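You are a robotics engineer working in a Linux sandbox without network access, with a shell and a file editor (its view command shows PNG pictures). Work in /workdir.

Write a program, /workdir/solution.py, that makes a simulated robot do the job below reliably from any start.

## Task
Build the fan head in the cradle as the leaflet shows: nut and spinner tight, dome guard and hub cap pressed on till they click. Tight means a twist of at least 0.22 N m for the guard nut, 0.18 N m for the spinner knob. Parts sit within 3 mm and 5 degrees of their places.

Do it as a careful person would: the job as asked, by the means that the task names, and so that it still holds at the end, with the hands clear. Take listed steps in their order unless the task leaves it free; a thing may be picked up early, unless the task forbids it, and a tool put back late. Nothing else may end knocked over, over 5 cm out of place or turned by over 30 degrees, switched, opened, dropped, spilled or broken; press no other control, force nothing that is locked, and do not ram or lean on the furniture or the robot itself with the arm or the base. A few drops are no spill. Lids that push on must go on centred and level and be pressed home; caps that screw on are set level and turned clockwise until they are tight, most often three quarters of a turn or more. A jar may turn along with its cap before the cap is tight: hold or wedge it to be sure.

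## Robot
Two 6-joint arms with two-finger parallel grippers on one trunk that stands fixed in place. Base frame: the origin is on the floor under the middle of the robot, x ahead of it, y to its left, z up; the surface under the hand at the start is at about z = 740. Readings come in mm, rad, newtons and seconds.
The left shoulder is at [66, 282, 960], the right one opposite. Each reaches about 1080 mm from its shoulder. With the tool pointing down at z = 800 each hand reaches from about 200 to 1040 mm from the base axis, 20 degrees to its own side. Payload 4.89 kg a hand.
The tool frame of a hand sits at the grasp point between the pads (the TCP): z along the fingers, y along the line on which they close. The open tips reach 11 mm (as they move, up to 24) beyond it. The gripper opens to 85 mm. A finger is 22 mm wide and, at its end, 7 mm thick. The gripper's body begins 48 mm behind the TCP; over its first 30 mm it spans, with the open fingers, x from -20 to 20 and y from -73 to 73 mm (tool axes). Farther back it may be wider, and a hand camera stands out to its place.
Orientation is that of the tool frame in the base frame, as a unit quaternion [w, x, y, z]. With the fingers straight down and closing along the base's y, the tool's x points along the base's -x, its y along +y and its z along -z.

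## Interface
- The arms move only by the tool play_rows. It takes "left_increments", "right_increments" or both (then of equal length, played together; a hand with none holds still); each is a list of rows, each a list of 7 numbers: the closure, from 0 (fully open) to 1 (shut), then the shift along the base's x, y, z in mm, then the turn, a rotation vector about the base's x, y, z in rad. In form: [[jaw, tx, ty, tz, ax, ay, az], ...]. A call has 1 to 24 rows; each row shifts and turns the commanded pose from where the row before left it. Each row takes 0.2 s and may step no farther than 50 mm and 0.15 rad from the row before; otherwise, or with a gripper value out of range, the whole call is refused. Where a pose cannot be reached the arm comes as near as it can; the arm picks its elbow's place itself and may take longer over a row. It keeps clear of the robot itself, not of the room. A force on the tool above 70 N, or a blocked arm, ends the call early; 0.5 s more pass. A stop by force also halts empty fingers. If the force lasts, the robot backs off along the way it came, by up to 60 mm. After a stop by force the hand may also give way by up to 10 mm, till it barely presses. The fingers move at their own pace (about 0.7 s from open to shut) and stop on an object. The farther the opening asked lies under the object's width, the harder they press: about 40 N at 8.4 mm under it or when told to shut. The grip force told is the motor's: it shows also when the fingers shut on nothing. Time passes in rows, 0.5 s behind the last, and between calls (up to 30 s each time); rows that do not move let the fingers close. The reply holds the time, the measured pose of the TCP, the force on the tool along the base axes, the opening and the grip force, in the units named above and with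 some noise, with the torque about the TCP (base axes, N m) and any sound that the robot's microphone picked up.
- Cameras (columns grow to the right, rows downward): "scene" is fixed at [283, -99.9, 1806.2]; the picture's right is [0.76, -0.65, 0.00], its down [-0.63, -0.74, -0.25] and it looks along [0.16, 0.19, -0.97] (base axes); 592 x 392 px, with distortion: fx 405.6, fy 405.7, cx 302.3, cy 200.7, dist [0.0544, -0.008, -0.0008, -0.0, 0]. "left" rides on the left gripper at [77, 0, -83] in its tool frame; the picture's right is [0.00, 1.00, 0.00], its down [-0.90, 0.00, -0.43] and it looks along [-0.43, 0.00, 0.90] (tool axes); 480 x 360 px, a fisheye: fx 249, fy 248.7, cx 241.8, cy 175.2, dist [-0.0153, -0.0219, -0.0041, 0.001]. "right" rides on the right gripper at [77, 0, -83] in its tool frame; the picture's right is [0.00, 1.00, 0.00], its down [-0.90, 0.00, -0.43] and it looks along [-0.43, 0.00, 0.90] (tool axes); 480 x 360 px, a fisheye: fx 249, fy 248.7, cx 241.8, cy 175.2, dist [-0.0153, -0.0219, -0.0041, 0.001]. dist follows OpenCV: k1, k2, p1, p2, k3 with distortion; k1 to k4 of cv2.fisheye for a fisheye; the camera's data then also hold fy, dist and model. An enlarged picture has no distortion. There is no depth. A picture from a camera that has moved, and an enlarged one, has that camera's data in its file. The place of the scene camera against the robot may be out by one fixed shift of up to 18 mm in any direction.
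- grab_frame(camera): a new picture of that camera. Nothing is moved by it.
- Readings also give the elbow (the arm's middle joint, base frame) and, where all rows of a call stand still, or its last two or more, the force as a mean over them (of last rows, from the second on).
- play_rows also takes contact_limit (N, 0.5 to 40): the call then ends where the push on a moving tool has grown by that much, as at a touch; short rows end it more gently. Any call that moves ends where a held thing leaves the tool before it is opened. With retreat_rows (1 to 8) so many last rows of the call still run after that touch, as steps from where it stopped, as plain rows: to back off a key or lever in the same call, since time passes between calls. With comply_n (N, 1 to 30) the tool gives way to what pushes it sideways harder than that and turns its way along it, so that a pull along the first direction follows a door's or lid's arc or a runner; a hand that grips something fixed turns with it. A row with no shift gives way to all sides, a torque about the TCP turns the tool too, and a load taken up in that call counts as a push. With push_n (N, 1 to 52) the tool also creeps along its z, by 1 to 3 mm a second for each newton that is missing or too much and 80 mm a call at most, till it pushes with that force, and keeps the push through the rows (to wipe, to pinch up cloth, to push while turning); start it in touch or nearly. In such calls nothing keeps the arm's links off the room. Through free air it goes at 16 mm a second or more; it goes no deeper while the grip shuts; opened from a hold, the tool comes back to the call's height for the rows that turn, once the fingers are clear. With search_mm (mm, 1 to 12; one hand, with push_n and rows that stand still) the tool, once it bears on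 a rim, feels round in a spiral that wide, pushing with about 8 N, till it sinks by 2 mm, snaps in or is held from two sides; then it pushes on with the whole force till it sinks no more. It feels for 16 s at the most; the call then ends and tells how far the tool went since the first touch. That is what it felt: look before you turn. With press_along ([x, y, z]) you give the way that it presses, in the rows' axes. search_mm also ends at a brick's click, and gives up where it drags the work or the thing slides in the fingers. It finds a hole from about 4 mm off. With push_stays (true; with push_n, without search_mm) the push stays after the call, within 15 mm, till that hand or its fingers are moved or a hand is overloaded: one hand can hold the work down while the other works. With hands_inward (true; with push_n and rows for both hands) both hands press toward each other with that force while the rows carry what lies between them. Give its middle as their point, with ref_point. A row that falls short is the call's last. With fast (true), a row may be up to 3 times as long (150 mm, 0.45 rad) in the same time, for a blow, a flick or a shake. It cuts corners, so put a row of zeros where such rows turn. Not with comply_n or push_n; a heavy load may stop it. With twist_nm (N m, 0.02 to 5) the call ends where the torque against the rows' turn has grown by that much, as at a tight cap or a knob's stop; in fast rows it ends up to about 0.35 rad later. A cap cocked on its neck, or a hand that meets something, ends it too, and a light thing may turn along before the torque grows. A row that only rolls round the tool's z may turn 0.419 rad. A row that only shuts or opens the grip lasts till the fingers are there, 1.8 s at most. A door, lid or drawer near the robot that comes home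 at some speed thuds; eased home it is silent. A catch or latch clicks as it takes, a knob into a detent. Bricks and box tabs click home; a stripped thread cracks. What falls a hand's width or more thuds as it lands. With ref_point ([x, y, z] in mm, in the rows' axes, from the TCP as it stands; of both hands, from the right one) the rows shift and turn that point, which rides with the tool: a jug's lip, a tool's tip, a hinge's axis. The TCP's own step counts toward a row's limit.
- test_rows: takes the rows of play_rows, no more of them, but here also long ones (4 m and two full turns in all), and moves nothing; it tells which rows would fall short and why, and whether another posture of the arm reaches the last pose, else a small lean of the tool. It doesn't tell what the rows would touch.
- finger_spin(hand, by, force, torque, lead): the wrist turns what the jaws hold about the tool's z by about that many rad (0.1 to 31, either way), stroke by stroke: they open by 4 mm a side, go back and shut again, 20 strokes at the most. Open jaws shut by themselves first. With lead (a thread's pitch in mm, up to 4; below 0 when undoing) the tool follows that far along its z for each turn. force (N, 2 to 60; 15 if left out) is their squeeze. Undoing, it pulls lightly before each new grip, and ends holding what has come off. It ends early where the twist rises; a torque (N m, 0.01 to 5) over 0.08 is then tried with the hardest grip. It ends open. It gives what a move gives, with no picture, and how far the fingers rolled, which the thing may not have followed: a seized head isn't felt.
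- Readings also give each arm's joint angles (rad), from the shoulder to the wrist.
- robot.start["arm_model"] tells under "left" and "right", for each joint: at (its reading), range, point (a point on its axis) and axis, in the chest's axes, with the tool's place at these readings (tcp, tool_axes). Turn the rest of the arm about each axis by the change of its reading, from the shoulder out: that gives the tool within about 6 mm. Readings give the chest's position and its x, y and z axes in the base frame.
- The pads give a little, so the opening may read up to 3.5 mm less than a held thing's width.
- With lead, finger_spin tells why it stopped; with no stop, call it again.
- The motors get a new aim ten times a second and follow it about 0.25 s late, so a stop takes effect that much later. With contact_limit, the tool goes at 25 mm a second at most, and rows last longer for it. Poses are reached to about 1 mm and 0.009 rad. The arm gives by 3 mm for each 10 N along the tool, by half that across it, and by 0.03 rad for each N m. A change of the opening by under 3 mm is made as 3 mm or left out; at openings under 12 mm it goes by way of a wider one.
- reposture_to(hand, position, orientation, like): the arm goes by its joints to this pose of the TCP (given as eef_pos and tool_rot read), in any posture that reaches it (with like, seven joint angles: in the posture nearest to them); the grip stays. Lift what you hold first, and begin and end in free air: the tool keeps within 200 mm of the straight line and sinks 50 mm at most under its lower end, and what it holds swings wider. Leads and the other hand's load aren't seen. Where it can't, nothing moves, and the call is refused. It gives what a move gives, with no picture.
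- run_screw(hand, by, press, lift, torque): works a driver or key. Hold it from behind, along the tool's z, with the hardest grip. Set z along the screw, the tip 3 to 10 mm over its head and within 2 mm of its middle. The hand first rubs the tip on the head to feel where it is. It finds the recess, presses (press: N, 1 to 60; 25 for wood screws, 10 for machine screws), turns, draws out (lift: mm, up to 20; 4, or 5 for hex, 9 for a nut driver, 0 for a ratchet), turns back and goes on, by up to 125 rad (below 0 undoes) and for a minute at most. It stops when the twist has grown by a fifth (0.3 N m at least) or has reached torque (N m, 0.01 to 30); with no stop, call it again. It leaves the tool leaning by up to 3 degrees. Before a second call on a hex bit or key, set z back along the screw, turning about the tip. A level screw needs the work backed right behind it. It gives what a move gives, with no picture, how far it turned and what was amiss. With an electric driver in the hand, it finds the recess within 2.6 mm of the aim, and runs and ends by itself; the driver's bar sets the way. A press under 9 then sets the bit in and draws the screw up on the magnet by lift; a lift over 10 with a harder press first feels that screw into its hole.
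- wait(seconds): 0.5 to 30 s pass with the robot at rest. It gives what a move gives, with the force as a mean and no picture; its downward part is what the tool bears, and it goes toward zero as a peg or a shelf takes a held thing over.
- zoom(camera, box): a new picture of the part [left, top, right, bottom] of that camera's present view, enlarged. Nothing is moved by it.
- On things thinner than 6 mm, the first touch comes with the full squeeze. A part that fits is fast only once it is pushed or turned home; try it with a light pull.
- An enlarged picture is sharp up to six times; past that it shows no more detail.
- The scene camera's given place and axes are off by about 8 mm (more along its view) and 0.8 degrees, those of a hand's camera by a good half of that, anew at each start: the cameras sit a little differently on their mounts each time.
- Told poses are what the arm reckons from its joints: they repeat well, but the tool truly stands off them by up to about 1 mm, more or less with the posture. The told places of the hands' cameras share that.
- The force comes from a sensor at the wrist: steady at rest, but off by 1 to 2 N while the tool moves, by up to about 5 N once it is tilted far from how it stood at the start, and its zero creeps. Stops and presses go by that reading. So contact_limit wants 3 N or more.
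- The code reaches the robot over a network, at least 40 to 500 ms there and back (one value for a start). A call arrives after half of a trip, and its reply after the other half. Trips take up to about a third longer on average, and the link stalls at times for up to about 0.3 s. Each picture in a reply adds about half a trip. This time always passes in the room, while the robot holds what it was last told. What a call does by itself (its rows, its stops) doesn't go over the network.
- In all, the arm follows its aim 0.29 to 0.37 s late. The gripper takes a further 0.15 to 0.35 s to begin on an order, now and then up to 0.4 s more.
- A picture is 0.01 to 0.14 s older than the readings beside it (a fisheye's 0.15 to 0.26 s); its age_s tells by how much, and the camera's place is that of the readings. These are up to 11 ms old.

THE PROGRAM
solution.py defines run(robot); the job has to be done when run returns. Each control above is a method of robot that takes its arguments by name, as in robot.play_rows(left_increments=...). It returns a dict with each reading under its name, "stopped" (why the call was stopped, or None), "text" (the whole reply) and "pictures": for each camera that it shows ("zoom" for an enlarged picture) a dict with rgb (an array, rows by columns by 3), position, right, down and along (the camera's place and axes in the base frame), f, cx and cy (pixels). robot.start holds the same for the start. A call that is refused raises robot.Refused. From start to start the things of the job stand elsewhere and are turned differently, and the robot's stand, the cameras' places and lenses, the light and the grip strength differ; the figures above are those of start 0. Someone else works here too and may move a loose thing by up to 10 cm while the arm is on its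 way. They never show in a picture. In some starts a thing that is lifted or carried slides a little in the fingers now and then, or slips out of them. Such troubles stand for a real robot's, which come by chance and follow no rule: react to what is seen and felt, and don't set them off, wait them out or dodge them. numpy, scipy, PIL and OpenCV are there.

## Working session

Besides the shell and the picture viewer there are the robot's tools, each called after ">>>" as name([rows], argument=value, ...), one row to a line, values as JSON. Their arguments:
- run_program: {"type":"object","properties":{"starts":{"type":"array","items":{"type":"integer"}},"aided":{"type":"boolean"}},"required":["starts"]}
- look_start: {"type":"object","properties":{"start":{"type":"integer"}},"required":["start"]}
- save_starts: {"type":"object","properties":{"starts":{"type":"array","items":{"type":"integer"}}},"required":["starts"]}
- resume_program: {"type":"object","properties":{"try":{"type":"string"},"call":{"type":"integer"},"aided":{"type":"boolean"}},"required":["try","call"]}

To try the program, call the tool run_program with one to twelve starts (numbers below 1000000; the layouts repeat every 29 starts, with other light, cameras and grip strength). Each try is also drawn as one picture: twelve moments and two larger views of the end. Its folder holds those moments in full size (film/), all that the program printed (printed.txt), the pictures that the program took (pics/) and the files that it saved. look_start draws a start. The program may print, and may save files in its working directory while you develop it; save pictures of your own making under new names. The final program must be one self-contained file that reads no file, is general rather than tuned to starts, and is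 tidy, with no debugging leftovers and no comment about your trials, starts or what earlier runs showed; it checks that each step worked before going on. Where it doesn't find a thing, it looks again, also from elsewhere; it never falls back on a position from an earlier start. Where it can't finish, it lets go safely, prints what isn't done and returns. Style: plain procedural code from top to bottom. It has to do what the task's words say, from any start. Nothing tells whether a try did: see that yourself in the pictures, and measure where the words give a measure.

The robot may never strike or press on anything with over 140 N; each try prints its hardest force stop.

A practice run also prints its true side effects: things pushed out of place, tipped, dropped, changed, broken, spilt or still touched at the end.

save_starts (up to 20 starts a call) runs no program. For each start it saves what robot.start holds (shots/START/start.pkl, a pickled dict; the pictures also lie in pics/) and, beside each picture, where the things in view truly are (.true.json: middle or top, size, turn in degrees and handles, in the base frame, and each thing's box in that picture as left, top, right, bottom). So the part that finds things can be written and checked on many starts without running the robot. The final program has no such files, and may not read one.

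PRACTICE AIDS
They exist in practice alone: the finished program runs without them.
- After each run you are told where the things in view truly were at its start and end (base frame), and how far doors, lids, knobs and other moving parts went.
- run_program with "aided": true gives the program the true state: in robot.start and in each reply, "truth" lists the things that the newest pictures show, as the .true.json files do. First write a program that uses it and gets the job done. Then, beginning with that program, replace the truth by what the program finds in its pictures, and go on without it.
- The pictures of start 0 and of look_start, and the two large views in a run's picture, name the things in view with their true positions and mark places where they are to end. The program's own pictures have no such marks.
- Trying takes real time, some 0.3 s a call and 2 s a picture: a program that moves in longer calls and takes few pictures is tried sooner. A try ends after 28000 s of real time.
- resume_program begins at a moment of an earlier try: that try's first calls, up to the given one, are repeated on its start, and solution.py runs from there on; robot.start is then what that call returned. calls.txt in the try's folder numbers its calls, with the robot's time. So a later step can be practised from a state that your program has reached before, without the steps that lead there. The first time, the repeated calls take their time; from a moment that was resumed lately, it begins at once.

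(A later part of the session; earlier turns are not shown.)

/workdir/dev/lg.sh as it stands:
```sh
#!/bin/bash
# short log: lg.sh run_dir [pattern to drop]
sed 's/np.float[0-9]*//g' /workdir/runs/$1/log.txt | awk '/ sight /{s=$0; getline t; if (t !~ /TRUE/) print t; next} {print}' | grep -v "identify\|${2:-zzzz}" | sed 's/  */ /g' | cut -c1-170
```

```bash
cd /workdir && wc -l src/* && dev/lg.sh 042_start72 | tail -60
```

```text
  178 src/a_tumble.py
  267 src/a_vision.py
  174 src/b_robot.py
  759 src/c_job.py
   77 src/z_dev.py
 1455 total
[1026.0] MOVED bowl guard [489. 69. 870. 1.] -> [340. -40. 869. 1.] [849.0, 890.0]
[1026.0] MOVED fan impeller [490. 69. 883. 1.] -> [341. -41. 883. 1.] [868.0, 898.0]
[1026.0] MOVED guard nut [490. 69. 860. 1.] -> [340. -41. 859. 1.] [853.0, 866.0]
[1026.0] MOVED spinner knob [490. 69. 906. 1.] -> [341. -41. 905. 1.] [897.0, 913.0]
[1029.6] MOVED fan motor [340. -41. 852. 1.] -> [341. -41. 797. 1.] [740.0, 855.0]
[1029.6] MOVED bowl guard [340. -40. 869. 1.] -> [341. -41. 815. 1.] [794.0, 835.0]
[1029.6] MOVED fan impeller [341. -41. 883. 1.] -> [342. -41. 828. 1.] [813.0, 843.0]
[1029.6] MOVED guard nut [340. -41. 859. 1.] -> [341. -41. 805. 1.] [798.0, 811.0]
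[1029.6] MOVED spinner knob [341. -41. 905. 1.] -> [341. -41. 850. 1.] [842.0, 859.0]
[1031.0] set down dome guard lean -0.0 at [ 438.9 -110.44 804.36 0. -0. 0. ]
[1033.2] MOVED fan motor [341. -41. 797. 0.] -> [341. -40. 852. 0.] [795.0, 909.0]
[1033.2] MOVED bowl guard [340. -40. 815. 0.] -> [340. -40. 870. 0.] [850.0, 890.0]
[1033.2] MOVED fan impeller [341. -41. 828. 0.] -> [341. -41. 883. 0.] [869.0, 898.0]
[1033.2] MOVED guard nut [341. -41. 805. 0.] -> [341. -40. 860. 0.] [853.0, 866.0]
[1033.2] MOVED spinner knob [341. -41. 850. 0.] -> [341. -40. 905. 0.] [897.0, 914.0]
[1035.4] MOVED fan motor [341. -40. 852. 0.] -> [ 441. -111. 852. 1.] [795.0, 910.0]
[1035.4] MOVED bowl guard [340. -40. 870. 0.] -> [ 440. -110. 870. 1.] [849.0, 890.0]
[1035.4] MOVED fan impeller [341. -41. 883. 0.] -> [ 441. -111. 883. 1.] [868.0, 898.0]
[1035.4] MOVED guard nut [341. -40. 860. 0.] -> [ 441. -111. 860. 1.] [853.0, 866.0]
[1035.4] MOVED spinner knob [341. -40. 905. 0.] -> [ 441. -111. 905. 1.] [897.0, 914.0]
[1038.9] MOVED fan motor [ 441. -111. 852. 1.] -> [ 440. -111. 797. 1.] [740.0, 855.0]
[1038.9] MOVED bowl guard [ 440. -110. 870. 1.] -> [ 440. -110. 815. 1.] [794.0, 835.0]
[1038.9] MOVED fan impeller [ 441. -111. 883. 1.] -> [ 441. -111. 828. 1.] [813.0, 843.0]
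[1038.9] MOVED guard nut [ 441. -111. 860. 1.] -> [ 440. -111. 805. 1.] [798.0, 811.0]
[1038.9] MOVED spinner knob [ 441. -111. 905. 1.] -> [ 440. -111. 850. 1.] [842.0, 859.0]
[1040.4] set down dome guard lean -0.0 at [ 538.9 -110.44 804.36 0. -0. 0. ]
[1042.7] MOVED fan motor [ 440. -111. 797. 1.] -> [ 440. -111. 852. 1.] [794.0, 909.0]
[1042.7] MOVED bowl guard [ 440. -110. 815. 1.] -> [ 440. -111. 869. 1.] [848.0, 890.0]
[1042.7] MOVED fan impeller [ 441. -111. 828. 1.] -> [ 441. -111. 883. 1.] [868.0, 898.0]
[1042.7] MOVED guard nut [ 440. -111. 805. 1.] -> [ 440. -111. 859. 1.] [852.0, 866.0]
[1042.7] MOVED spinner knob [ 440. -111. 850. 1.] -> [ 441. -111. 905. 1.] [896.0, 913.0]
[1044.6] MOVED fan motor [ 440. -111. 852. 1.] -> [ 541. -111. 852. 1.] [795.0, 910.0]
[1044.6] MOVED bowl guard [ 440. -111. 869. 1.] -> [ 540. -110. 870. 1.] [849.0, 890.0]
[1044.6] MOVED fan impeller [ 441. -111. 883. 1.] -> [ 541. -111. 883. 1.] [868.0, 898.0]
[1044.6] MOVED guard nut [ 440. -111. 859. 1.] -> [ 541. -111. 860. 1.] [853.0, 866.0]
[1044.6] MOVED spinner knob [ 441. -111. 905. 1.] -> [ 541. -111. 905. 1.] [897.0, 914.0]
[1048.1] MOVED fan motor [ 541. -111. 852. 1.] -> [ 541. -111. 797. 1.] [740.0, 855.0]
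[1048.1] MOVED bowl guard [ 540. -110. 870. 1.] -> [ 541. -111. 815. 1.] [794.0, 835.0]
[1048.1] MOVED fan impeller [ 541. -111. 883. 1.] -> [ 542. -111. 828. 1.] [813.0, 843.0]
[1048.1] MOVED guard nut [ 541. -111. 860. 1.] -> [ 541. -111. 805. 1.] [798.0, 812.0]
[1048.1] MOVED spinner knob [ 541. -111. 905. 1.] -> [ 542. -111. 850. 1.] [842.0, 859.0]
[1049.6] set down dome guard lean -0.0 at [438.9 249.56 804.36 0. -0. 0. ]
[1051.7] MOVED fan motor [ 541. -111. 797. 1.] -> [ 541. -111. 852. 1.] [795.0, 910.0]
[1051.7] MOVED bowl guard [ 541. -111. 815. 1.] -> [ 541. -110. 870. 1.] [849.0, 890.0]
[1051.7] MOVED fan impeller [ 542. -111. 828. 1.] -> [ 542. -111. 883. 1.] [868.0, 898.0]
[1051.7] MOVED guard nut [ 541. -111. 805. 1.] -> [ 541. -111. 860. 1.] [853.0, 867.0]
[1051.7] MOVED spinner knob [ 542. -111. 850. 1.] -> [ 541. -111. 905. 1.] [897.0, 914.0]
[1055.0] MOVED fan motor [ 541. -111. 852. 1.] -> [441. 249. 852. 1.] [794.0, 909.0]
[1055.0] MOVED bowl guard [ 541. -110. 870. 1.] -> [440. 249. 869. 1.] [848.0, 890.0]
[1055.0] MOVED fan impeller [ 542. -111. 883. 1.] -> [441. 249. 883. 1.] [868.0, 897.0]
[1055.0] MOVED guard nut [ 541. -111. 860. 1.] -> [441. 249. 859. 1.] [852.0, 866.0]
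[1055.0] MOVED spinner knob [ 541. -111. 905. 1.] -> [441. 249. 905. 1.] [896.0, 913.0]
[1058.5] MOVED fan motor [441. 249. 852. 1.] -> [441. 249. 797. 1.] [740.0, 855.0]
[1058.5] MOVED bowl guard [440. 249. 869. 1.] -> [440. 249. 815. 1.] [794.0, 835.0]
[1058.5] MOVED fan impeller [441. 249. 883. 1.] -> [441. 249. 828. 1.] [813.0, 843.0]
[1058.5] MOVED guard nut [441. 249. 859. 1.] -> [441. 249. 805. 1.] [798.0, 812.0]
[1058.5] MOVED spinner knob [441. 249. 905. 1.] -> [441. 249. 850. 1.] [842.0, 859.0]
[1059.9] STOPPED there is no room to put the dome guard down
[1065.2] HELD dome guard [ -0.33 0.8 236. 0. -77. ] tool [ 439.2 249.2 1090. 0. -0. 0. ] w 64.0
[1065.2] END ['motor', 'bowl guard', 'guard nut', 'impeller', 'spinner knob'] 43.37
```

```bash
cd /workdir && cat src/c_job.py
```

```text
# ---------------------------------------------------------------- the parts

# Per part, in the leaflet's order: its radius and height; the width at which the fingers hold it,
# their opening before, and the height of their tips on it; the height of its foot over the table
# where it first rests in the fan head, and when it is home; the least score of a match from afar,
# and the least share of its outline that has to fit from close by.
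FIGURES = 'radius', 'height', 'width', 'opening', 'tips', 'rests', 'home', 'score', 'share'
PARTS = {name: dict(zip(FIGURES, values)) for name, values in {
    'motor': (33, 114, 19.6, 44, 58, 8, 8, 0.75, 0.72),
    'bowl guard': (84, 39, 3.6, 28, 31, 63, 63, 0.55, 0.42),
    'guard nut': (21, 13, 39.6, 56, 2, 74, 66, 0.62, 0.6),
    'impeller': (66, 28, 33.0, 46, 19, 82, 82, 0.52, 0.6),
    'spinner knob': (14, 16, 25.7, 42, 2, 116, 110, 0.75, 0.6),
    'dome guard': (85, 58, 43.0, 58, 42, 94, 93, 0.5, 0.48),
    'hub cap': (18, 12, 35.5, 52, 2, 145, 144, 0.78, 0.55),
}.items()}
THREADS = {'guard nut': (1.3, 0.42), 'spinner knob': (1.0, 0.34)}  # the pitch, and the twist to tighten to
SNAPS = {'dome guard': 51, 'hub cap': 12}  # the height of the face that is pressed
# The holds that are not round a part's axis, with the spots on the part that the pads go to: the
# bowl by its rim; and, for turning them over, the dome by its rim and the impeller by a blade.
RIM_HOLD = {'spots': [(0, 78.6, 36), (0, -78.6, 36)]}
UPTURNED = {'dome guard': {'width': 4.2, 'opening': 28, 'tips': 50, 'spots': [(0, 82, 55), (0, -82, 55)], 'lean': 1.2},
            'impeller': {'width': 51, 'opening': 66, 'tips': 2, 'spots': [(41, 0, 16)], 'lean': 0.85}}
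# The room that the larger parts take up, as rings (inner radius, outer radius, bottom, top).
BULK = {'motor': [(0, 33, 0, 55), (0, 10, 0, 114)],
        'bowl guard': [(0, 60, 0, 3), (62, 72, 0, 15), (70, 85, 15, 39)],
        'impeller': [(0, 66, 0, 19), (0, 17, 0, 28)],
        'dome guard': [(0, 85, 0, 20), (0, 70, 0, 32), (0, 52, 0, 41), (0, 23, 0, 58)]}
STEEPEST = 0.9  # how far the hand may lean from the upright


def on_table(xy):
    return np.array([xy[0], xy[1], TABLE])


def apart(a, b):
    """The distance in plan."""
    return np.linalg.norm((np.asarray(a) - b)[..., :2], axis=-1)


def yaw_of(turn):
    return np.arctan2(turn[1, 0], turn[0, 0])


def tilt_of(turn):
    return np.arccos(np.clip(turn[2, 2], -1, 1))


def lowest(name, turn):
    """The height of a turned part's lowest point over the middle of its foot."""
    return (BODIES[name]['edges'][:, 0] @ turn[2]).min()


def top_of(names):
    """The height over the table of a fan head that has these parts."""
    return max([32] + [PARTS[name]['home'] + PARTS[name]['height'] for name in names])


def taken(name):
    """The discs of table that the cradle and the other loose parts cover, as (place, radius)."""
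    return [(places[other][0], PARTS[other]['radius'] if other in PARTS else 41) for other in places if other != name]


def obstacles(name, built):
    """Upright rings (x, y, inner radius, outer radius, bottom, top) that stand for all but the named part."""
    centre, turn = places['cradle']
    things = [(*centre[:2], 0, 39, 0, 32)] + [(*(centre + turn @ spot)[:2], 0, 20, 0, 8) for spot in grid(30, 30)]
    for other, part in PARTS.items():
        if other != name and (other in built or other in places):
            place, foot = (centre, part['home']) if other in built else (places[other][0], 0)
            things += [(*place[:2], inner, outer, foot + bottom, foot + top)
                       for inner, outer, bottom, top in BULK.get(other, [(0, part['radius'], 0, part['height'])])]
    return np.array(things)


def inside(points, *more):
    """How far points lie inside the stretch of table where the parts stood at first; more discs may widen it."""
    ways = circle(1, 48)[:, :2].T
    reach = np.max([place[:2] @ ways + radius for place, radius in (*stood, *more)], axis=0)
    return (reach - points[..., :2] @ ways).min(axis=-1)


def hand_for(place):
    return 'left' if place[1] > 0 else 'right'


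# ---------------------------------------------------------------- finding the cradle and the parts

def find_cradle():
    """Looks for the cradle from one station after another; gives its rough place."""
    for x, y in (480, 0), (480, 230), (620, -50), (620, 230), (420, -230):
        hand = hand_for((x, y))
        travel(hand, upright(x, y, TABLE + 360))
        for score, place, _ in candidates(look(hand), 'cradle', on_table((x, y)) + grid(330, 3), 1):
            if score > 0.68:
                return place
    raise RuntimeError('the cradle was not found')


def fit_cradle(pic, place):
    """Where a picture from an uncalibrated camera shows the cradle."""
    fits = [refine([pic], 'cradle', at, about_z(yaw), [2, 2, 4, 0, 0, 0.05]) for height in (-10, -5, 0, 5, 10)
            for _, at, yaw in candidates(pic, 'cradle', place + height * UP + grid(24, 2), 1)]
    return max(fits, key=lambda fit: fit[2], default=(place, np.eye(3), 0))


def refine_mount(pics):
    """Fits the mount first to where each picture shows the cradle, then to the cradle's edges."""
    rows = [np.hstack([np.eye(3, 2), -pic['axes'], -np.cross(pic['axes'].T, pic['fit'][0] - pic['eye']).T])
            for pic in pics]
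    misses = [pic['fit'][0] - TABLE * UP for pic in pics]
    prior = np.diag([0, 0, 0.1, 0.1, 0.1, 100, 100, 100])
    x = np.linalg.lstsq(np.vstack([*rows, prior]), np.concatenate([*misses, np.zeros(8)]), rcond=None)[0]
    place, turn, share, rest = refine([remount(pic, x[2:]) for pic in pics], 'cradle', on_table(x), pics[-1]['fit'][1],
                                      [5, 5, 0, 0, 0, 0.05, 3, 3, 3, 0.005, 0.005, 0.005])
    return place, turn, share, x[2:] + rest


def calibrate(hand, place):
    """Works out the camera's mount and the cradle's pose for this hand from several views of the cradle."""
    stations = ((0, 0, 150, 1.5), (0, 0, 150, -1.5), (0, 50, 240, -0.7), (-70, -40, 200, 0), (50, 0, 145, 0),
                (0, 0, 145, 0), (0, 0, 170, -1.2), (0, 0, 170, 1.2), (20, 30, 190, 0.5))
    good = []
    for k, (*offset, yaw) in enumerate(stations):
        go = move if k else travel
        go(hand, upright(*(place + offset), yaw))
        pic = look(hand, place + 20 * UP, 70)
        pic['fit'] = fit_cradle(pic, place)
        if pic['fit'][2] > 0.75:
            good.append(pic)
        if k >= 5 and len(good) >= 5:
            centre, turn, share, errors = refine_mount(good)
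            note('calibrated', hand, centre, np.degrees(yaw_of(turn)), share, errors * [1, 1, 1, 1e3, 1e3, 1e3])  #DEV
            if share > 0.75:
                axis[hand], mount[hand], places['cradle'] = centre, errors, (centre, turn)
                return
    raise RuntimeError('the cradle could not be measured')


def open_places(name, around):
    """The places round a spot at which nothing known keeps a part from standing."""
    points = on_table(around) + grid(330, 3)
    for place, radius in taken(name):
        points = points[apart(points, place) > 0.8 * radius + 0.3 * PARTS[name]['radius']]
    return points


def identify(pics, names, leniency):
    """Notes the places of those parts that show well in all the pictures that have them in view."""
    for name in sorted(names, key=lambda n: -PARTS[n]['radius']):
        places.pop(name, None)
        rated = []
        for pic in pics:
            for _, place, yaw in candidates(pic, name, open_places(name, pic['tool'][0])):
                outline = place + LOOKS[name][2][:, 1] @ about_z(yaw).T
                scores = [best_near(view, name, place, yaw)[0] for view in pics if in_view(view, outline).mean() > 0.9]
                if scores:
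                    rated.append(((max(scores) + np.mean(scores)) / 2, place, yaw))
        rated.sort(key=lambda r: -r[0])
        if rated and rated[0][0] > PARTS[name]['score'] - leniency:
            places[name] = rated[0][1], about_z(rated[0][2])
        note('identify', name, rated[0], [round(r[0], 2) for r in rated if apart(r[1], rated[0][1]) > 15][:1])  #DEV


def survey(names):
    """Looks over the table for parts, and again from other stations for those still missing."""
    first = {'right': ((100, -170), (-120, -170), (-120, 90)), 'left': ((100, 90), (100, 350), (-120, 350))}
    second = {'right': ((0, -300), (-180, -300), (-180, -30), (40, -30)),
              'left': ((150, 220), (0, 480), (-150, 480), (-150, 220))}
    centre = places['cradle'][0]
    for stations, yaw, leniency in (first, 0.0, 0.0), (second, 0.6, 0.1):
        pics = []
        for hand, sign in ('right', -1), ('left', 1):
            pics += views(hand, [upright(*(centre + [x, y, 360]), sign * yaw) for x, y in stations[hand]])
        identify(pics, names, leniency)
        names = [name for name in names if name not in places]
        if not names:
            return
    raise RuntimeError('not found: ' + ', '.join(names))


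def sight(hand, name):
    """Measures a standing part at its noted place; gives how far it is from there, or None if it doesn't show."""
    part, before = PARTS[name], places[name][0]
    pic = look(hand, before + UP * min(part['height'], 50) / 2, part['radius'] + 24)
    guesses = [places[name]] + [(at, about_z(yaw)) for _, at, yaw in candidates(pic, name, before + grid(12, 3), 2)]
    fits = [refine([pic], name, place, turn, [2, 2, 0, 0, 0, 0.05 * LOOKS[name][1]]) for place, turn in guesses]
    place, turn, share, _ = max(fits, key=lambda fit: fit[2])
    note('sight', name, place, round(np.degrees(yaw_of(turn)), 1), [round(float(f[2]), 2) for f in fits])  #DEV
    if share < part['share']:
        return None
    places[name] = place, turn
    return np.linalg.norm(place - before)


def stands(name):
    """Tells whether a part is seen standing on the table at about its noted place, which is then noted exactly."""
    place, turn = places[name]
    most_tilt, most_height = (0.25, 6) if name in SMALL else (0.06, 8)
    if tilt_of(turn) > most_tilt or place[2] > TABLE + most_height:
        return False
    hand = hand_for(place)
    jaw[hand] = closure(PARTS[name]['opening'] + 20)
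    travel(hand, upright(max(place[0] - 15, 330), place[1], TABLE + (250 if inside(place) > -40 else 300)))
    places[name] = on_table(place), about_z(yaw_of(turn))
    if sight(hand, name) is None:
        places[name] = place, turn
        return False
    return True


def resting_points(name, around, margin):
    """The points round a place at which a part's core could be, with the part on the table or on another thing.
    They lie within a margin of where the parts stood at first. The cradle's dark walls are not taken for the nut."""
    spots, radius = around + grid(170, 4), PARTS[name]['radius']
    spots = spots[inside(spots) > -margin]
    x, y, inner, outer, bottom, top = obstacles(name, done).T
    off = np.hypot(spots[:, :1] - x, spots[:, 1:2] - y)
    highest = (top * (off < outer + radius)).max(axis=1) + radius + BODIES[name]['core']
    solid = (off > inner) & (off < outer + 12) & (bottom < 10) & (outer > 30) & (name == 'guard nut')
    least = (np.minimum(top + 6, 64) * solid).max(axis=1)
    return np.vstack([spots[(least < z) & (z < highest)] + z * UP for z in range(2, 180, 5)])


def seek(name, around, margin):
    """Looks for a part round a place, from high up and then from close by; notes how it lies if it is found."""
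    hand, points, likely = hand_for(around), resting_points(name, around, margin), places[name][1][:, 2]
    least, found = BODIES[name]['score'] + (0.15 if margin > 100 else 0), []
    if len(points) < 2000:
        return False
    jaw[hand] = 0.0
    poses = [upright(*(around + [x, y, 360])) for x, y in ((0, -110), (-90, 0), (0, 110), (50, 0))]
    for score, core, turn in locate(views(hand, poses, around, 210), name, points, likely)[:3]:
        if score > least - 0.13 and not any(pose[0] > least + 0.15 for pose in found):
            height = max(core[2] + 130, TABLE + (200 if inside(core) > -20 else 300))
            poses = [upright(core[0] + x, core[1], height, yaw) for x, yaw in ((0, -1.3), (0, 0), (60, 0), (0, 1.3))]
            pics = views(hand, poses, core, PARTS[name]['radius'] * 1.2 + 25)
            found += [pose for pose in locate(pics, name, points, likely, (core, turn)) if pose[0] > least]
    if not found:
        return False
    _, core, turn = max(found, key=lambda pose: pose[0])
    place = core - BODIES[name]['core'] * turn[:, 2]
    if name == 'impeller' and tilt_of(turn) < 0.2 and 6 < place[2] - TABLE < 15:
        place, turn = place + 19.4 * turn[:, 2], turn @ FLIP  # with its blades this high it stands on its head
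    places[name] = place, turn
    return True


def find_again(name):
    """Finds a part that has moved or fallen, however it lies: round where it last was, then farther out."""
    last = on_table(places[name][0])
    stations = (0, 0), (0, 220), (0, -220), (-160, 110), (-160, -110), (160, 110), (160, -110)
    margins = (70, 400) if inside(last) > -70 else (400,)
    return any(seek(name, last + [x, y, 0], margin) for margin in margins for x, y in stations)


# ---------------------------------------------------------------- choosing where the hand goes

def hand_points(pose, opening):
    """Points on the outside of the hand, its camera and the wrist; the first twelve lie on the finger tips."""
    tip, gap, axes = finger_reach(opening), opening / 2, orientation(pose)
    sections = ((11, gap, tip), (11, gap + 8, tip), (11, gap + 14, tip - 12), (14, gap + 26, tip - 28),
                (20, gap + 36, -35), (20, 73, -48), (20, 36, -48), (20, 0, -48), (20, 73, -78),
                (40, 25, -80), (45, 25, -130))
    gripper = [(x, s * y, z) for half, y, z in sections for s in (-1, 1) for x in (-half, 0, half)]
    camera = list(itertools.product((55, 80, 105), (-22, 0, 22), (-62, -100)))
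    wrist = pose[:3] - 242 * axes[:, 2]
    across = np.cross(UP, wrist - [60, np.copysign(290, pose[1]), 0])
    across, link = (v / np.linalg.norm(v) for v in (across, np.cross(across, axes[:, 2])))
    joints = [wrist + a * link + b * across - 50 * UP
              for a in (-50, 25, 100, 150) for b in (-130, -50, 0, 50, 130) if a > 50 or abs(b) < 60]
    return np.vstack([pose[:3] + np.array(gripper + camera) @ axes.T, joints])


def clearance(pose, opening, things):
    """The least room that the hand has at a pose. The finger tips need little of it below them,
    and the wrist may not lean out over the unknown things round the parts."""
    points = hand_points(pose, opening)[:, None]
    height, radius = points[..., 2] - TABLE, apart(points[..., :2], things[:, :2])
    keen = np.where(np.arange(len(points)) < 12, 6, 1)[:, None]
    inner, outer, bottom, top = things[:, 2:].T
    gaps = np.max([inner - radius, radius - outer, bottom - height, keen * (height - top)], axis=0)
    room = min(gaps.min(), (keen * height).min())
    if np.hypot(*pose[3:5]) > 0.1:
< truncated lines 287-433 >
...ft = np.pad(places[name][0] - place, (0, 3))
            pose = pose + shift
            move(hand, aim[hand] + shift)
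    if ready and (lower(hand, pose) or np.linalg.norm(measured(hand)[:3] - pose[:3]) < 5):
        grip(hand, 0)
        if holding(hand):
            tool, (place, turn) = measured(hand), places.pop(name)
            watch(hand, name)  #DEV
            return hand, (place - tool[:3]) @ orientation(tool), orientation(tool).T @ turn
        grip(hand, part['opening'])
    note('MISSED', name, ready, measured(hand) - pose, width(hand))  #DEV
    avoided.append(pose)
    withdraw(hand)
    return None


def let_go(hand):
    """Opens a hand that is shut; if it holds something, only after lowering that till it stands."""
    if jaw[hand] == 1:
        aim[hand] = measured(hand)
        if width(hand) > 1.2:
            lower(hand, at_height(aim[hand], TABLE + 20))
        grip(hand, width(hand) + 20)


def still_held(hand, name, offset):
    """Tells whether a part is still in the fingers; if not, notes that it is to be looked for from there."""
    if holding(hand):
        return True
    note('SLIPPED', name, held_at(hand, offset))  #DEV
    watch(None, None)  #DEV
    places[name] = on_table(held_at(hand, offset)) + 50 * UP, np.eye(3)
    let_go(hand)
    return False


def carrying_height(hand, name, offset, turn, start, goal):
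    """How high the tool has to be for the hand and a held part to clear all between two poses."""
    way = np.linspace(start, goal, 30)
    feet = np.array([pose[:3] + orientation(pose) @ offset for pose in way])
    bottoms = [min(foot[2] + lowest(name, orientation(pose) @ turn), hand_points(pose, width(hand))[:, 2].min())
               for pose, foot in zip(way, feet)]
    reach = PARTS[name]['radius'] + 150 * max(np.hypot(*start[3:5]), np.hypot(*goal[3:5]))
    tops = [top for *at, _, outer, _, top in obstacles(name, done)
            if apart(feet[:, :2], at).min() < outer + reach + (100 if top > 60 else 20)]
    return max(start[2], goal[2], TABLE + max(tops, default=0) + 15 + (way[:, 2] - bottoms).max())


def carry(hand, name, offset, turn, goal):
    """Carries a held part, clear of all on the way, till the tool is at a pose; tells whether it is still held."""
    start, poses = aim[hand] + [0, 0, 12, 0, 0, 0], []
    core, centre = held_at(hand, offset + BODIES[name]['core'] * turn[:, 2]), places['cradle'][0]
    overhang = PARTS['bowl guard']['radius'] + PARTS[name]['radius'] + 11
    if 'bowl guard' in done and core[2] < TABLE + 60 and apart(core, centre) < overhang:
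        out = (core - centre)[:2] * (overhang / apart(core, centre) - 1)
        poses = [start, start + [*out, 0, 0, 0, 0]]
        start = poses[-1]
    height = carrying_height(hand, name, offset, turn, start, goal)
    for pose in poses + [at_height(start, height), at_height(goal, height)]:
        arrived = move(hand, pose) or (holding(hand) and move(hand, pose, step=10))
        if not still_held(hand, name, offset):
            return False
        if not arrived:
            raise RuntimeError(f'the {name} could not be carried')
    if height > goal[2] + 1:
        lower(hand, goal, 10)
    return still_held(hand, name, offset)


def set_down(name, hand, offset, turn, heading=0.0):
    """Puts a held part on a free spot of the table and notes how it was left."""
    for spot in free_spots(name, held_at(hand, offset)):
        pose = release_pose(hand, name, offset, turn, spot, heading)
        note('set down', name, 'lean', lean_of(turn), 'at', pose)  #DEV
        if pose is None:
            continue
        if not carry(hand, name, offset, turn, at_height(pose, pose[2] + 20)):
            return
        lower(hand, at_height(pose, pose[2] - 8), 1.5)
        if not still_held(hand, name, offset):
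            return
        if measured(hand)[2] < pose[2] + 14:
            places[name] = on_table(held_at(hand, offset)), orientation(measured(hand)) @ turn
            watch(None, None)  #DEV
            grip(hand, hold[hand]['opening'])
            withdraw(hand)
            return
    raise RuntimeError(f'there is no room to put the {name} down')


def stand_up(name):
    """Finds a part that has moved or fallen and, unless it stands on the table, stands it there."""
    avoided = []
    for heading in (0, 1.6, -1.6) * 4:
        found = find_again(name)
        x, y, z = places[name][0] - places['cradle'][0]
        if name == 'spinner knob' and 'impeller' in done and (not found or (np.hypot(x, y) < 80 and 55 < z < 90)):
            clear_bowl(name)
            return
        if not found:
            survey([name])
            return
        if stands(name):
            return
        held = take(name, False, avoided)
        if held:
            set_down(name, *held, heading)
            avoided = []
    raise RuntimeError(f'the {name} could not be stood up')


def clear_bowl(name):
    """Lifts the impeller off to get at a part that lies under its blades, and puts it back."""
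    done.remove('impeller')
    places['impeller'] = places['cradle'][0] + PARTS['impeller']['home'] * UP, np.eye(3)
    held = take('impeller', False, [])
    if not held:
        raise RuntimeError('the impeller could not be taken off')
    set_down('impeller', *held)
    stand_up(name)
    install('impeller')


def pick(name):
    """Takes a part off the table with an upright hand; gives the hand, the offset and the turn."""
    avoided = []
    for _ in range(8):
        if len(avoided) > 1 or not stands(name):
            stand_up(name)
        held = take(name, True, avoided)
        if held and abs(lean_of(held[2])) < 0.1:
            return held
        if held:
            set_down(name, *held)
            avoided = []
    raise RuntimeError(f'the {name} could not be picked up')


def make_room():
    """Moves aside the parts that no hand could reach once the guards overhang the cradle."""
    for name in list(PARTS)[2:]:
        for _ in range(3):
            if roomy(name, places[name][0]):
                break
            note('moving', name, 'from', places[name][0])  #DEV
            set_down(name, *pick(name))
            if not stands(name):
                stand_up(name)


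# ---------------------------------------------------------------- building

def fit_held(pic, name, place, turn):
    """The place and turn of a held part, and the share of its outline that fits: about where it was,
    unless it clearly slid or turned between the pads."""
    (channel, has_yaw, outline), axes = LOOKS[name], pic['tool'][1]
    outline = outline[in_view(pic, place + showing(pic, outline, place, turn) @ turn.T)]
    shifts = np.vstack([grid(8, 0.5, axes.T[[0, 2]]) + y * axes[:, 1] for y in (-1, 0, 1)])
    yaws = np.arange(-5, 6) * 0.03 if has_yaw else [0]
    scores = np.array([match(pic, channel, outline, place + shifts, about_z(yaw) @ turn, 0.8) for yaw in yaws])
    k, i = np.unravel_index((scores - 0.01 * np.linalg.norm(shifts, axis=1)).argmax(), scores.shape)
    kept = refine([pic], name, place, turn, [0.7, 1, 0.7, 0.015, 0.015, 0.03 * has_yaw], axes)
    slid = refine([pic], name, place + shifts[i], about_z(yaws[k]) @ turn, [6, 1, 8, 0.02, 0.05, 0.03 * has_yaw], axes)
    note('   shares', kept[2], slid[2], (kept[0] - place) @ axes, (slid[0] - place) @ axes)  #DEV
    return (slid if slid[2] > kept[2] + 0.12 else kept)[:3]


def in_hand(hand, name, offset, turn):
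    """Measures anew the offset and the turn of a held part; None if it doesn't show near its place in the fingers."""
    part, tool = PARTS[name], measured(hand)
    axes = orientation(tool)
    place, turned = tool[:3] + axes @ offset, axes @ turn
    pic = look(hand, place + min(part['height'], 50) / 2 * UP, part['radius'] * 1.1 + 18)
    place, turned, share = fit_held(pic, 'held motor' if name == 'motor' else name, place, turned)
    note('in hand', name, 'was', offset, 'now', (place - tool[:3]) @ axes,  #DEV
         'tilt', np.degrees(turned[:2, 2]), 'yaw', np.degrees(yaw_of(turned)), 'at', place)  #DEV
    return ((place - tool[:3]) @ axes, axes.T @ turned) if share > 0.5 else None


def pose_for(name, offset, turn, place):
    """The tool's pose that stands a held part upright at a place, and the motor square to the cradle."""
    yaw = yaw_of(DOWN @ turn)
    if name == 'motor':
        yaw += (yaw_of(places['cradle'][1]) - yaw + np.pi / 4) % (np.pi / 2) - np.pi / 4
    axes = about_z(yaw) @ turn.T
    return pose_of(place - axes @ offset, axes, 0.0)


def seat(hand, name, gripped):
    """Lowers a part, gripped with that (offset, turn), onto the fan head till it rests where it should,
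    trying round the axis if it catches. Tells whether it 'rests', 'sinks' past that, 'catches', or has
    'shifted' too far in the fingers or 'slipped' from them."""
    (offset, turn), rests, top = gripped, PARTS[name]['rests'], top_of(done)
    deepest = rests - (6 if name == 'guard nut' else 3)
    if not carry(hand, name, offset, turn, pose_for(name, offset, turn, axis[hand] + (top + 20) * UP)):
        return 'slipped'
    for k, hop in enumerate(np.vstack([np.zeros((2, 3)), circle(1.3, 5), circle(2.8, 8)])):
        if k % 5 < 2:
            seen = in_hand(hand, name, *gripped)
            if not seen:
                return 'shifted' if still_held(hand, name, offset) else 'slipped'
            offset, turn = seen
        move(hand, pose_for(name, offset, turn, axis[hand] + hop + (top + 7) * UP))
        lower(hand, pose_for(name, offset, turn, axis[hand] + hop + deepest * UP), 1.3)
        for _ in range(3):
            if name != 'bowl guard' and holding(hand) and rests + 1.5 < held_at(hand, offset)[2] - TABLE < top - 0.5:
                note('seat push from', held_at(hand, offset) - axis[hand])  #DEV
                push(hand, 12, comply_n=2)
        if not still_held(hand, name, offset):
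            return 'slipped'
        foot = held_at(hand, offset)[2] - TABLE
        note('seat', name, hop, 'foot', round(foot, 1), 'of', rests, 'at', held_at(hand, offset) - axis[hand], 'F', reading[hand + '_ft_force'])  #DEV
        sunk = name == 'guard nut' and foot < rests - 2.5
        if foot < rests + 2.5 and not sunk:
            return 'rests'
        move(hand, aim[hand] + [0, 0, top + 14 - foot, 0, 0, 0], step=10)
        if sunk and k % 5 == 1:  # it sank although just measured anew
            return 'sinks'
    return 'catches'


def tighten(hand, name):
    """Screws a part down; tells whether the twist was reached."""
    part, (pitch, twist) = PARTS[name], THREADS[name]
    for _ in range(6):
        move(hand, upright(*axis[hand][:2], TABLE + part['home'] + 5 + finger_reach(part['width'])))
        call('finger_spin', hand=hand, by=5 * np.pi, force=15, torque=twist, lead=pitch)
        aim[hand], jaw[hand] = measured(hand), closure(width(hand))
        note('spin', reading['text'][reading['text'].find('fingers rolled'):].replace('\n', '; '), aim[hand])  #DEV
        if 'torque asked for' in reading['text']:
            return True
    return False


def press(hand, name):
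    """Presses a part ever harder with the finger tips on its top; tells whether it has clicked."""
    top = TABLE + PARTS[name]['rests'] + SNAPS[name] + finger_reach(18)
    rise(hand, top + 14)
    grip(hand, 18)
    move(hand, upright(*axis[hand][:2], top + 5))
    lower(hand, upright(*axis[hand][:2], top - 4), 0.5)
    for force in (20, 32, 44, 52):
        push(hand, force)
        note('press', force, reading.get('heard'), aim[hand], reading[hand + '_ft_force'])  #DEV
        if 'snap' in ''.join(sounds):
            return True
    return False


def inspect(hand, name):
    """Checks in a picture, if need be from several sides, that a part sits level and home on the axis."""
    part, place = PARTS[name], axis[hand] + PARTS[name]['home'] * UP
    height, slack = TABLE + top_of(done + [name]) + 45, [1, 1, 3, 0.03, 0.03, 0.05 * LOOKS[name][1]]
    rise(hand, height)
    grip(hand, 85)
    for heading in (0, 0.9, -0.9):
        move(hand, upright(*axis[hand][:2], height, heading))
        pic = look(hand, place + min(part['height'], 50) / 2 * UP, part['radius'] + 20)
        for _, _, yaw in candidates(pic, name, place + grid(2, 2), 1):
            seen, turn, share, _ = refine([pic], name, place, about_z(yaw), slack)
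            note('inspect', name, seen - place, np.degrees(turn[:2, 2]), share)  #DEV
            if share > 0.45 and apart(seen, place) < 2.5 and abs(seen - place)[2] < 2.8 and tilt_of(turn) < 0.07:
                return True
    return False


def put_on(name):
    """Brings a part to rest on the fan head and gives the hand that holds it. One that slips, shifts or
    catches is taken anew from the table; a nut that sinks past its thread is upside down and is turned over."""
    for _ in range(6):
        hand, offset, turn = pick(name)
        sounds.clear()
        outcome = seat(hand, name, (offset, turn))
        if outcome == 'rests':
            return hand
        if outcome != 'slipped':
            set_down(name, hand, offset, turn)
        if outcome == 'sinks':
            places[name] = places[name][0], places[name][1] @ FLIP
        stand_up(name)
    raise RuntimeError(f'the {name} would not go on')


def install(name):
    """Puts a part on the fan head, makes it fast if it has to be, and checks it. One that has stayed
    loose and is not in its place is looked for and put on anew."""
    for _ in range(3):
        hand = put_on(name)
        watch(None, None)  #DEV
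        grip(hand, PARTS[name]['width'] + 12)
        fast = (name in THREADS and tighten(hand, name)) or (name in SNAPS and press(hand, name))
        if inspect(hand, name):
            if not fast and (name in THREADS or name in SNAPS):
                raise RuntimeError(f'the {name} did not ' + ('click' if name in SNAPS else 'get tight'))
            done.append(name)
            return
        if fast:
            break
        places[name] = axis[hand] + 50 * UP, np.eye(3)
        stand_up(name)
    raise RuntimeError(f'the {name} is not seen in its place')


def run(the_robot):
    global robot
    robot = the_robot
    for state in (reading, sounds, axis, places, stood, done):
        state.clear()
    reading.update(robot.start)
    for hand in PARK:
        aim[hand], jaw[hand], mount[hand] = measured(hand), 0.0, np.zeros(6)
    try:
        place = find_cradle()
        for hand in PARK:
            calibrate(hand, place)
        survey(list(PARTS))
        stood.extend(taken(None))
        make_room()
        for name in PARTS:
            install(name)
        print('The fan head is built: nut and spinner are tight, dome guard and hub cap have clicked.')
    except (RuntimeError, robot.Refused) as trouble:
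        print(f'Stopped: {trouble}. Not done: ' + ', '.join(name for name in PARTS if name not in done))
        note('STOPPED', trouble)  #DEV
    for hand in PARK:
        let_go(hand)
        rise(hand, PARK[hand][2])
```

```bash
cd /workdir && sed -n 245,400p src/c_job.py
```

```text
    if name == 'impeller' and tilt_of(turn) < 0.2 and 6 < place[2] - TABLE < 15:
        place, turn = place + 19.4 * turn[:, 2], turn @ FLIP  # with its blades this high it stands on its head
    places[name] = place, turn
    return True


def find_again(name):
    """Finds a part that has moved or fallen, however it lies: round where it last was, then farther out."""
    last = on_table(places[name][0])
    stations = (0, 0), (0, 220), (0, -220), (-160, 110), (-160, -110), (160, 110), (160, -110)
    margins = (70, 400) if inside(last) > -70 else (400,)
    return any(seek(name, last + [x, y, 0], margin) for margin in margins for x, y in stations)


# ---------------------------------------------------------------- choosing where the hand goes

def hand_points(pose, opening):
    """Points on the outside of the hand, its camera and the wrist; the first twelve lie on the finger tips."""
    tip, gap, axes = finger_reach(opening), opening / 2, orientation(pose)
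    sections = ((11, gap, tip), (11, gap + 8, tip), (11, gap + 14, tip - 12), (14, gap + 26, tip - 28),
                (20, gap + 36, -35), (20, 73, -48), (20, 36, -48), (20, 0, -48), (20, 73, -78),
                (40, 25, -80), (45, 25, -130))
    gripper = [(x, s * y, z) for half, y, z in sections for s in (-1, 1) for x in (-half, 0, half)]
    camera = list(itertools.product((55, 80, 105), (-22, 0, 22), (-62, -100)))
    wrist = pose[:3] - 242 * axes[:, 2]
    across = np.cross(UP, wrist - [60, np.copysign(290, pose[1]), 0])
    across, link = (v / np.linalg.norm(v) for v in (across, np.cross(across, axes[:, 2])))
    joints = [wrist + a * link + b * across - 50 * UP
              for a in (-50, 25, 100, 150) for b in (-130, -50, 0, 50, 130) if a > 50 or abs(b) < 60]
    return np.vstack([pose[:3] + np.array(gripper + camera) @ axes.T, joints])


def clearance(pose, opening, things):
    """The least room that the hand has at a pose. The finger tips need little of it below them,
    and the wrist may not lean out over the unknown things round the parts."""
    points = hand_points(pose, opening)[:, None]
    height, radius = points[..., 2] - TABLE, apart(points[..., :2], things[:, :2])
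    keen = np.where(np.arange(len(points)) < 12, 6, 1)[:, None]
    inner, outer, bottom, top = things[:, 2:].T
    gaps = np.max([inner - radius, radius - outer, bottom - height, keen * (height - top)], axis=0)
    room = min(gaps.min(), (keen * height).min())
    if np.hypot(*pose[3:5]) > 0.1:
        wrist, shoulders = backed(pose, 242), [(on_table((0, y)), 0) for y in (-300, 300)]
        room = min(room, 0.45 * (wrist[2] - TABLE) + inside(wrist, *shoulders) - min(inside(pose, *shoulders), 0))
    return room


def hold_for(name, turn):
    """The figures for gripping a part that lies with that turn; for an upturned one they count from its head."""
    figures = dict(PARTS[name], spots=[(0, 0, PARTS[name]['tips'] + 5)], lean=0)
    if name == 'bowl guard':
        figures.update(RIM_HOLD)
    if name in UPTURNED and tilt_of(turn) > 1.6:
        figures.update(UPTURNED[name])
    return figures


def best_first(options):
    """Sorts (merit, room, pose) options and leaves their merit out."""
    return [option[1:] for option in sorted(options, key=lambda option: -option[0])]


def grasps(name, place, turn, built, leans=(0,)):
    """The poses in which a hand could take a part, as (room, pose), the handiest first. The hand
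    may lean against the part's axis about the line on which the fingers close."""
    part, things, options = hold_for(name, turn), obstacles(name, built), []
    if part['lean']:
        place, turn = place + part['height'] * turn[:, 2], turn @ FLIP
    up, floor = (UP, lowest(name, turn) + part['tips']) if name in SMALL else (turn[:, 2], part['tips'])
    if part['lean'] and name == 'impeller':
        frames = turn @ rot(np.outer(np.arange(4) * np.pi / 2, UP))
    else:
        rolls = rot(np.outer(np.radians(np.arange(-180, 180, 10)), UP))
        frames = about_z(yaw_of(turn[:, 2:])) @ rot([0, tilt_of(turn), 0]) @ rolls
    for lean, frame, spot in itertools.product(leans, frames, part['spots']):
        axes = frame @ rot([0, lean, 0]) @ DOWN
        askew = name in SMALL and abs(axes[2, 1]) > 0.1 + abs(turn[2, 2]) ** 8  # a lying part would roll in the jaws
        if askew or tilt_of(-axes) > STEEPEST:
            continue
        tips = frame @ spot + 7 * axes[:, 2]
        tips += up * max(0, floor - tips @ up + abs(up @ axes[:, :2]) @ [11, part['width'] / 2])
        pose = pose_of(place + tips - finger_reach(part['width']) * axes[:, 2], axes, 0.0)
        room = min(clearance(backed(pose, back), part['opening'], things) for back in (0, 20, 40, 70, 100))
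        cost = 2 * abs(pose[5]) + 0.01 * apart(pose[:3], places['cradle'][0])
        cost += 10 * tilt_of(-axes) ** 2 + 12 * (lean - 0.1) ** 2
        options.append((min(room, 12) - cost, room, pose))
    return best_first(options)


def overhead(pose):
    """The pose from which the hand comes straight down to draw near another along its fingers."""
    near = backed(pose, 100)
    return at_height(near, max(near[2], TABLE + 240))


def first_in_reach(hand, options, least):
    """The first of the (room, pose) options with that much room that the hand can come down to, or None."""
    for pose in [pose for room, pose in options if room > least and abs(pose[5]) < 3][:60]:
        if reachable(hand, overhead(pose), backed(pose, 100), pose):
            return pose
    return None


def choose_grasp(hand, name, avoided):
    """The handiest grasp that is in reach and has room, or else the least want of it. The hand leans
    against the part only where it has to, and keeps off the avoided poses."""
    place, turn = places[name]
    lean = hold_for(name, turn)['lean']
    most = 2.6 if name in SMALL else 1.4 if name == 'motor' else 0.6
    every = np.arange(0 if lean else -most, most + 0.1, 0.2)
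    usual = [lean] if lean or tilt_of(turn) < 0.5 else every
    for leans, least, unlike in (usual, 2, 0.5), (every, 2, 0.5), (every, -4, 0.5), (every, -50, 0.3):
        options = [(room, pose) for room, pose in grasps(name, place, turn, done, leans)
                   if all(np.linalg.norm((pose - other) * np.repeat([0.02, 1], 3)) > unlike for other in avoided)]
        pose = first_in_reach(hand, options, least)
        if pose is not None:
            note('grasp', name, pose, 'room', next(r for r, p in options if p is pose))  #DEV
            return pose
    raise RuntimeError(f'there is no room for the hand at the {name}')


def roomy(name, place):
    """Whether an upright hand could still take a part from a place when its turn comes."""
    built = list(PARTS)[:list(PARTS).index(name)]
    return any(room > 11.9 and abs(pose[5]) < 1.8 for room, pose in grasps(name, place, np.eye(3), built))


def free_spots(name, near):
    """A few roomy places for a part on the stretch of table where the parts stood at first, the best first."""
    centre, radius = places['cradle'][0], PARTS[name]['radius']
    spots = centre + grid(400, 10)
    spots = spots[(apart(spots, centre) > max(170, 100 + radius)) & (spots[:, 0] > 320)]
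    room = np.min([apart(spots, place) - r for place, r in taken(name)], axis=0) - radius
    merit = 10 * np.minimum(room, 35) + 20 * np.minimum(inside(spots) - radius, 5) - apart(spots, near)
    spots = spots[np.argsort(1e5 * (room < 8) - merit)]
    for _ in range(4):
        spot = next((spot for spot in spots[:100] if roomy(name, spot)), spots[0])
        yield spot
        spots = spots[apart(spots, spot) > 60]


def lean_of(turn):
    """How far the hand leans against the axis of a held part with this turn in the tool's frame."""
    return np.arctan2(turn[0, 2], -turn[2, 2])


def release_pose(hand, name, offset, turn, spot, heading):
    """The pose in which the hand rests a held part on a spot, as upright as it can turn it and
    with its yaw near a heading; None if there is no room."""
    things, lean, options = obstacles(name, done), lean_of(turn), []
    things[:, 4] = 0  # the hand may not go under anything
    for kept in np.linspace(np.clip(lean, -STEEPEST, STEEPEST), 0, int(abs(lean) / 0.15) + 1):
        for yaw in np.radians(np.arange(-170, 171, 10)):
            axes = about_z(yaw) @ rot([0, kept, 0]) @ DOWN
            pose = pose_of(spot - axes @ offset - lowest(name, axes @ turn) * UP, axes, 0.0)
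            pose[2] += max(0, TABLE + 2 - hand_points(pose, hold[hand]['width'])[:12, 2].min())
```

```bash
cd /workdir && cat dev/lg.sh; dev/lg.sh 042_start72 | grep -n "" | awk -F'[][]' '$2>930 && $2<1032' | cut -c1-220 | head -90
```

```text
#!/bin/bash
# short log: lg.sh run_dir [pattern to drop]
sed 's/np.float[0-9]*//g' /workdir/runs/$1/log.txt | awk '/ sight /{s=$0; getline t; if (t !~ /TRUE/) print t; next} {print}' | grep -v "identify\|${2:-zzzz}" | sed 's/  */ /g' | cut -c1-170
68:[ 943.9] HELD dome guard [ 0.1 -0.46 35.2 0. -84. ] tool [ 572.1 -138.4 950.2 -0. -0. 0. ] w 43.7
69:[ 946.5] HELD dome guard [ 1.1 0.34 36.1 0. -81. ] tool [490.1 68.8 950.1 -0. -0. 0. ] w 43.2
70:[ 946.5] shares 0.72 0.72 [ 0.84 -1.27 0.44] [ 0.91 -1.31 0.4 ]
71:[ 946.5] in hand dome guard was [ 0.04 0.78 64.2 ] now [ 0.88 -0.49 64.64] tilt [0.11 0.15] yaw -0.0 at [489.22 68.05 885.47]
73:[ 952.9] ! play_rows ['stopped in row 20 (right hand): the held thing left the tool; the commanded pose is now the measured one']
74:[ 952.9] HELD dome guard [ 1.9 -0.1 50.4 0. -79. ] tool [490.9 70.3 913.4 -0. -0. 0. ] w 32.0
75:[ 952.9] SLIPPED dome guard [490.02 69.55 848.77]
76:[ 954.4] ! play_rows ['heard: snap']
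77:[1001.5] grasp dome guard [488.73 69.03 898.43 0. -0.01 -0.06] room 28.48
78:[1021.4] set down dome guard lean -0.0 at [338.9 -40.44 804.36 0. -0. 0. ]
79:[1023.7] MOVED fan motor [490. 69. 805. 1.] -> [490. 69. 852. 1.] [795.0, 910.0]
80:[1023.7] MOVED bowl guard [490. 70. 823. 1.] -> [489. 69. 870. 1.] [849.0, 890.0]
81:[1023.7] MOVED fan impeller [490. 69. 836. 1.] -> [490. 69. 883. 1.] [868.0, 898.0]
82:[1023.7] MOVED guard nut [490. 69. 813. 1.] -> [490. 69. 860. 1.] [853.0, 867.0]
83:[1023.7] MOVED spinner knob [490. 69. 858. 1.] -> [490. 69. 906. 1.] [897.0, 914.0]
84:[1023.7] HELD dome guard [ -1.39 0.19 36.71 1. -75.79] tool [487.3 68.6 945.7 0.01 -0.01 -0.06] w 43.7
85:[1026.0] MOVED fan motor [490. 69. 852. 1.] -> [340. -41. 852. 1.] [795.0, 909.0]
86:[1026.0] MOVED bowl guard [489. 69. 870. 1.] -> [340. -40. 869. 1.] [849.0, 890.0]
87:[1026.0] MOVED fan impeller [490. 69. 883. 1.] -> [341. -41. 883. 1.] [868.0, 898.0]
88:[1026.0] MOVED guard nut [490. 69. 860. 1.] -> [340. -41. 859. 1.] [853.0, 866.0]
89:[1026.0] MOVED spinner knob [490. 69. 906. 1.] -> [341. -41. 905. 1.] [897.0, 913.0]
90:[1029.6] MOVED fan motor [340. -41. 852. 1.] -> [341. -41. 797. 1.] [740.0, 855.0]
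91:[1029.6] MOVED bowl guard [340. -40. 869. 1.] -> [341. -41. 815. 1.] [794.0, 835.0]
92:[1029.6] MOVED fan impeller [341. -41. 883. 1.] -> [342. -41. 828. 1.] [813.0, 843.0]
93:[1029.6] MOVED guard nut [340. -41. 859. 1.] -> [341. -41. 805. 1.] [798.0, 811.0]
94:[1029.6] MOVED spinner knob [341. -41. 905. 1.] -> [341. -41. 850. 1.] [842.0, 859.0]
95:[1031.0] set down dome guard lean -0.0 at [ 438.9 -110.44 804.36 0. -0. 0. ]
```

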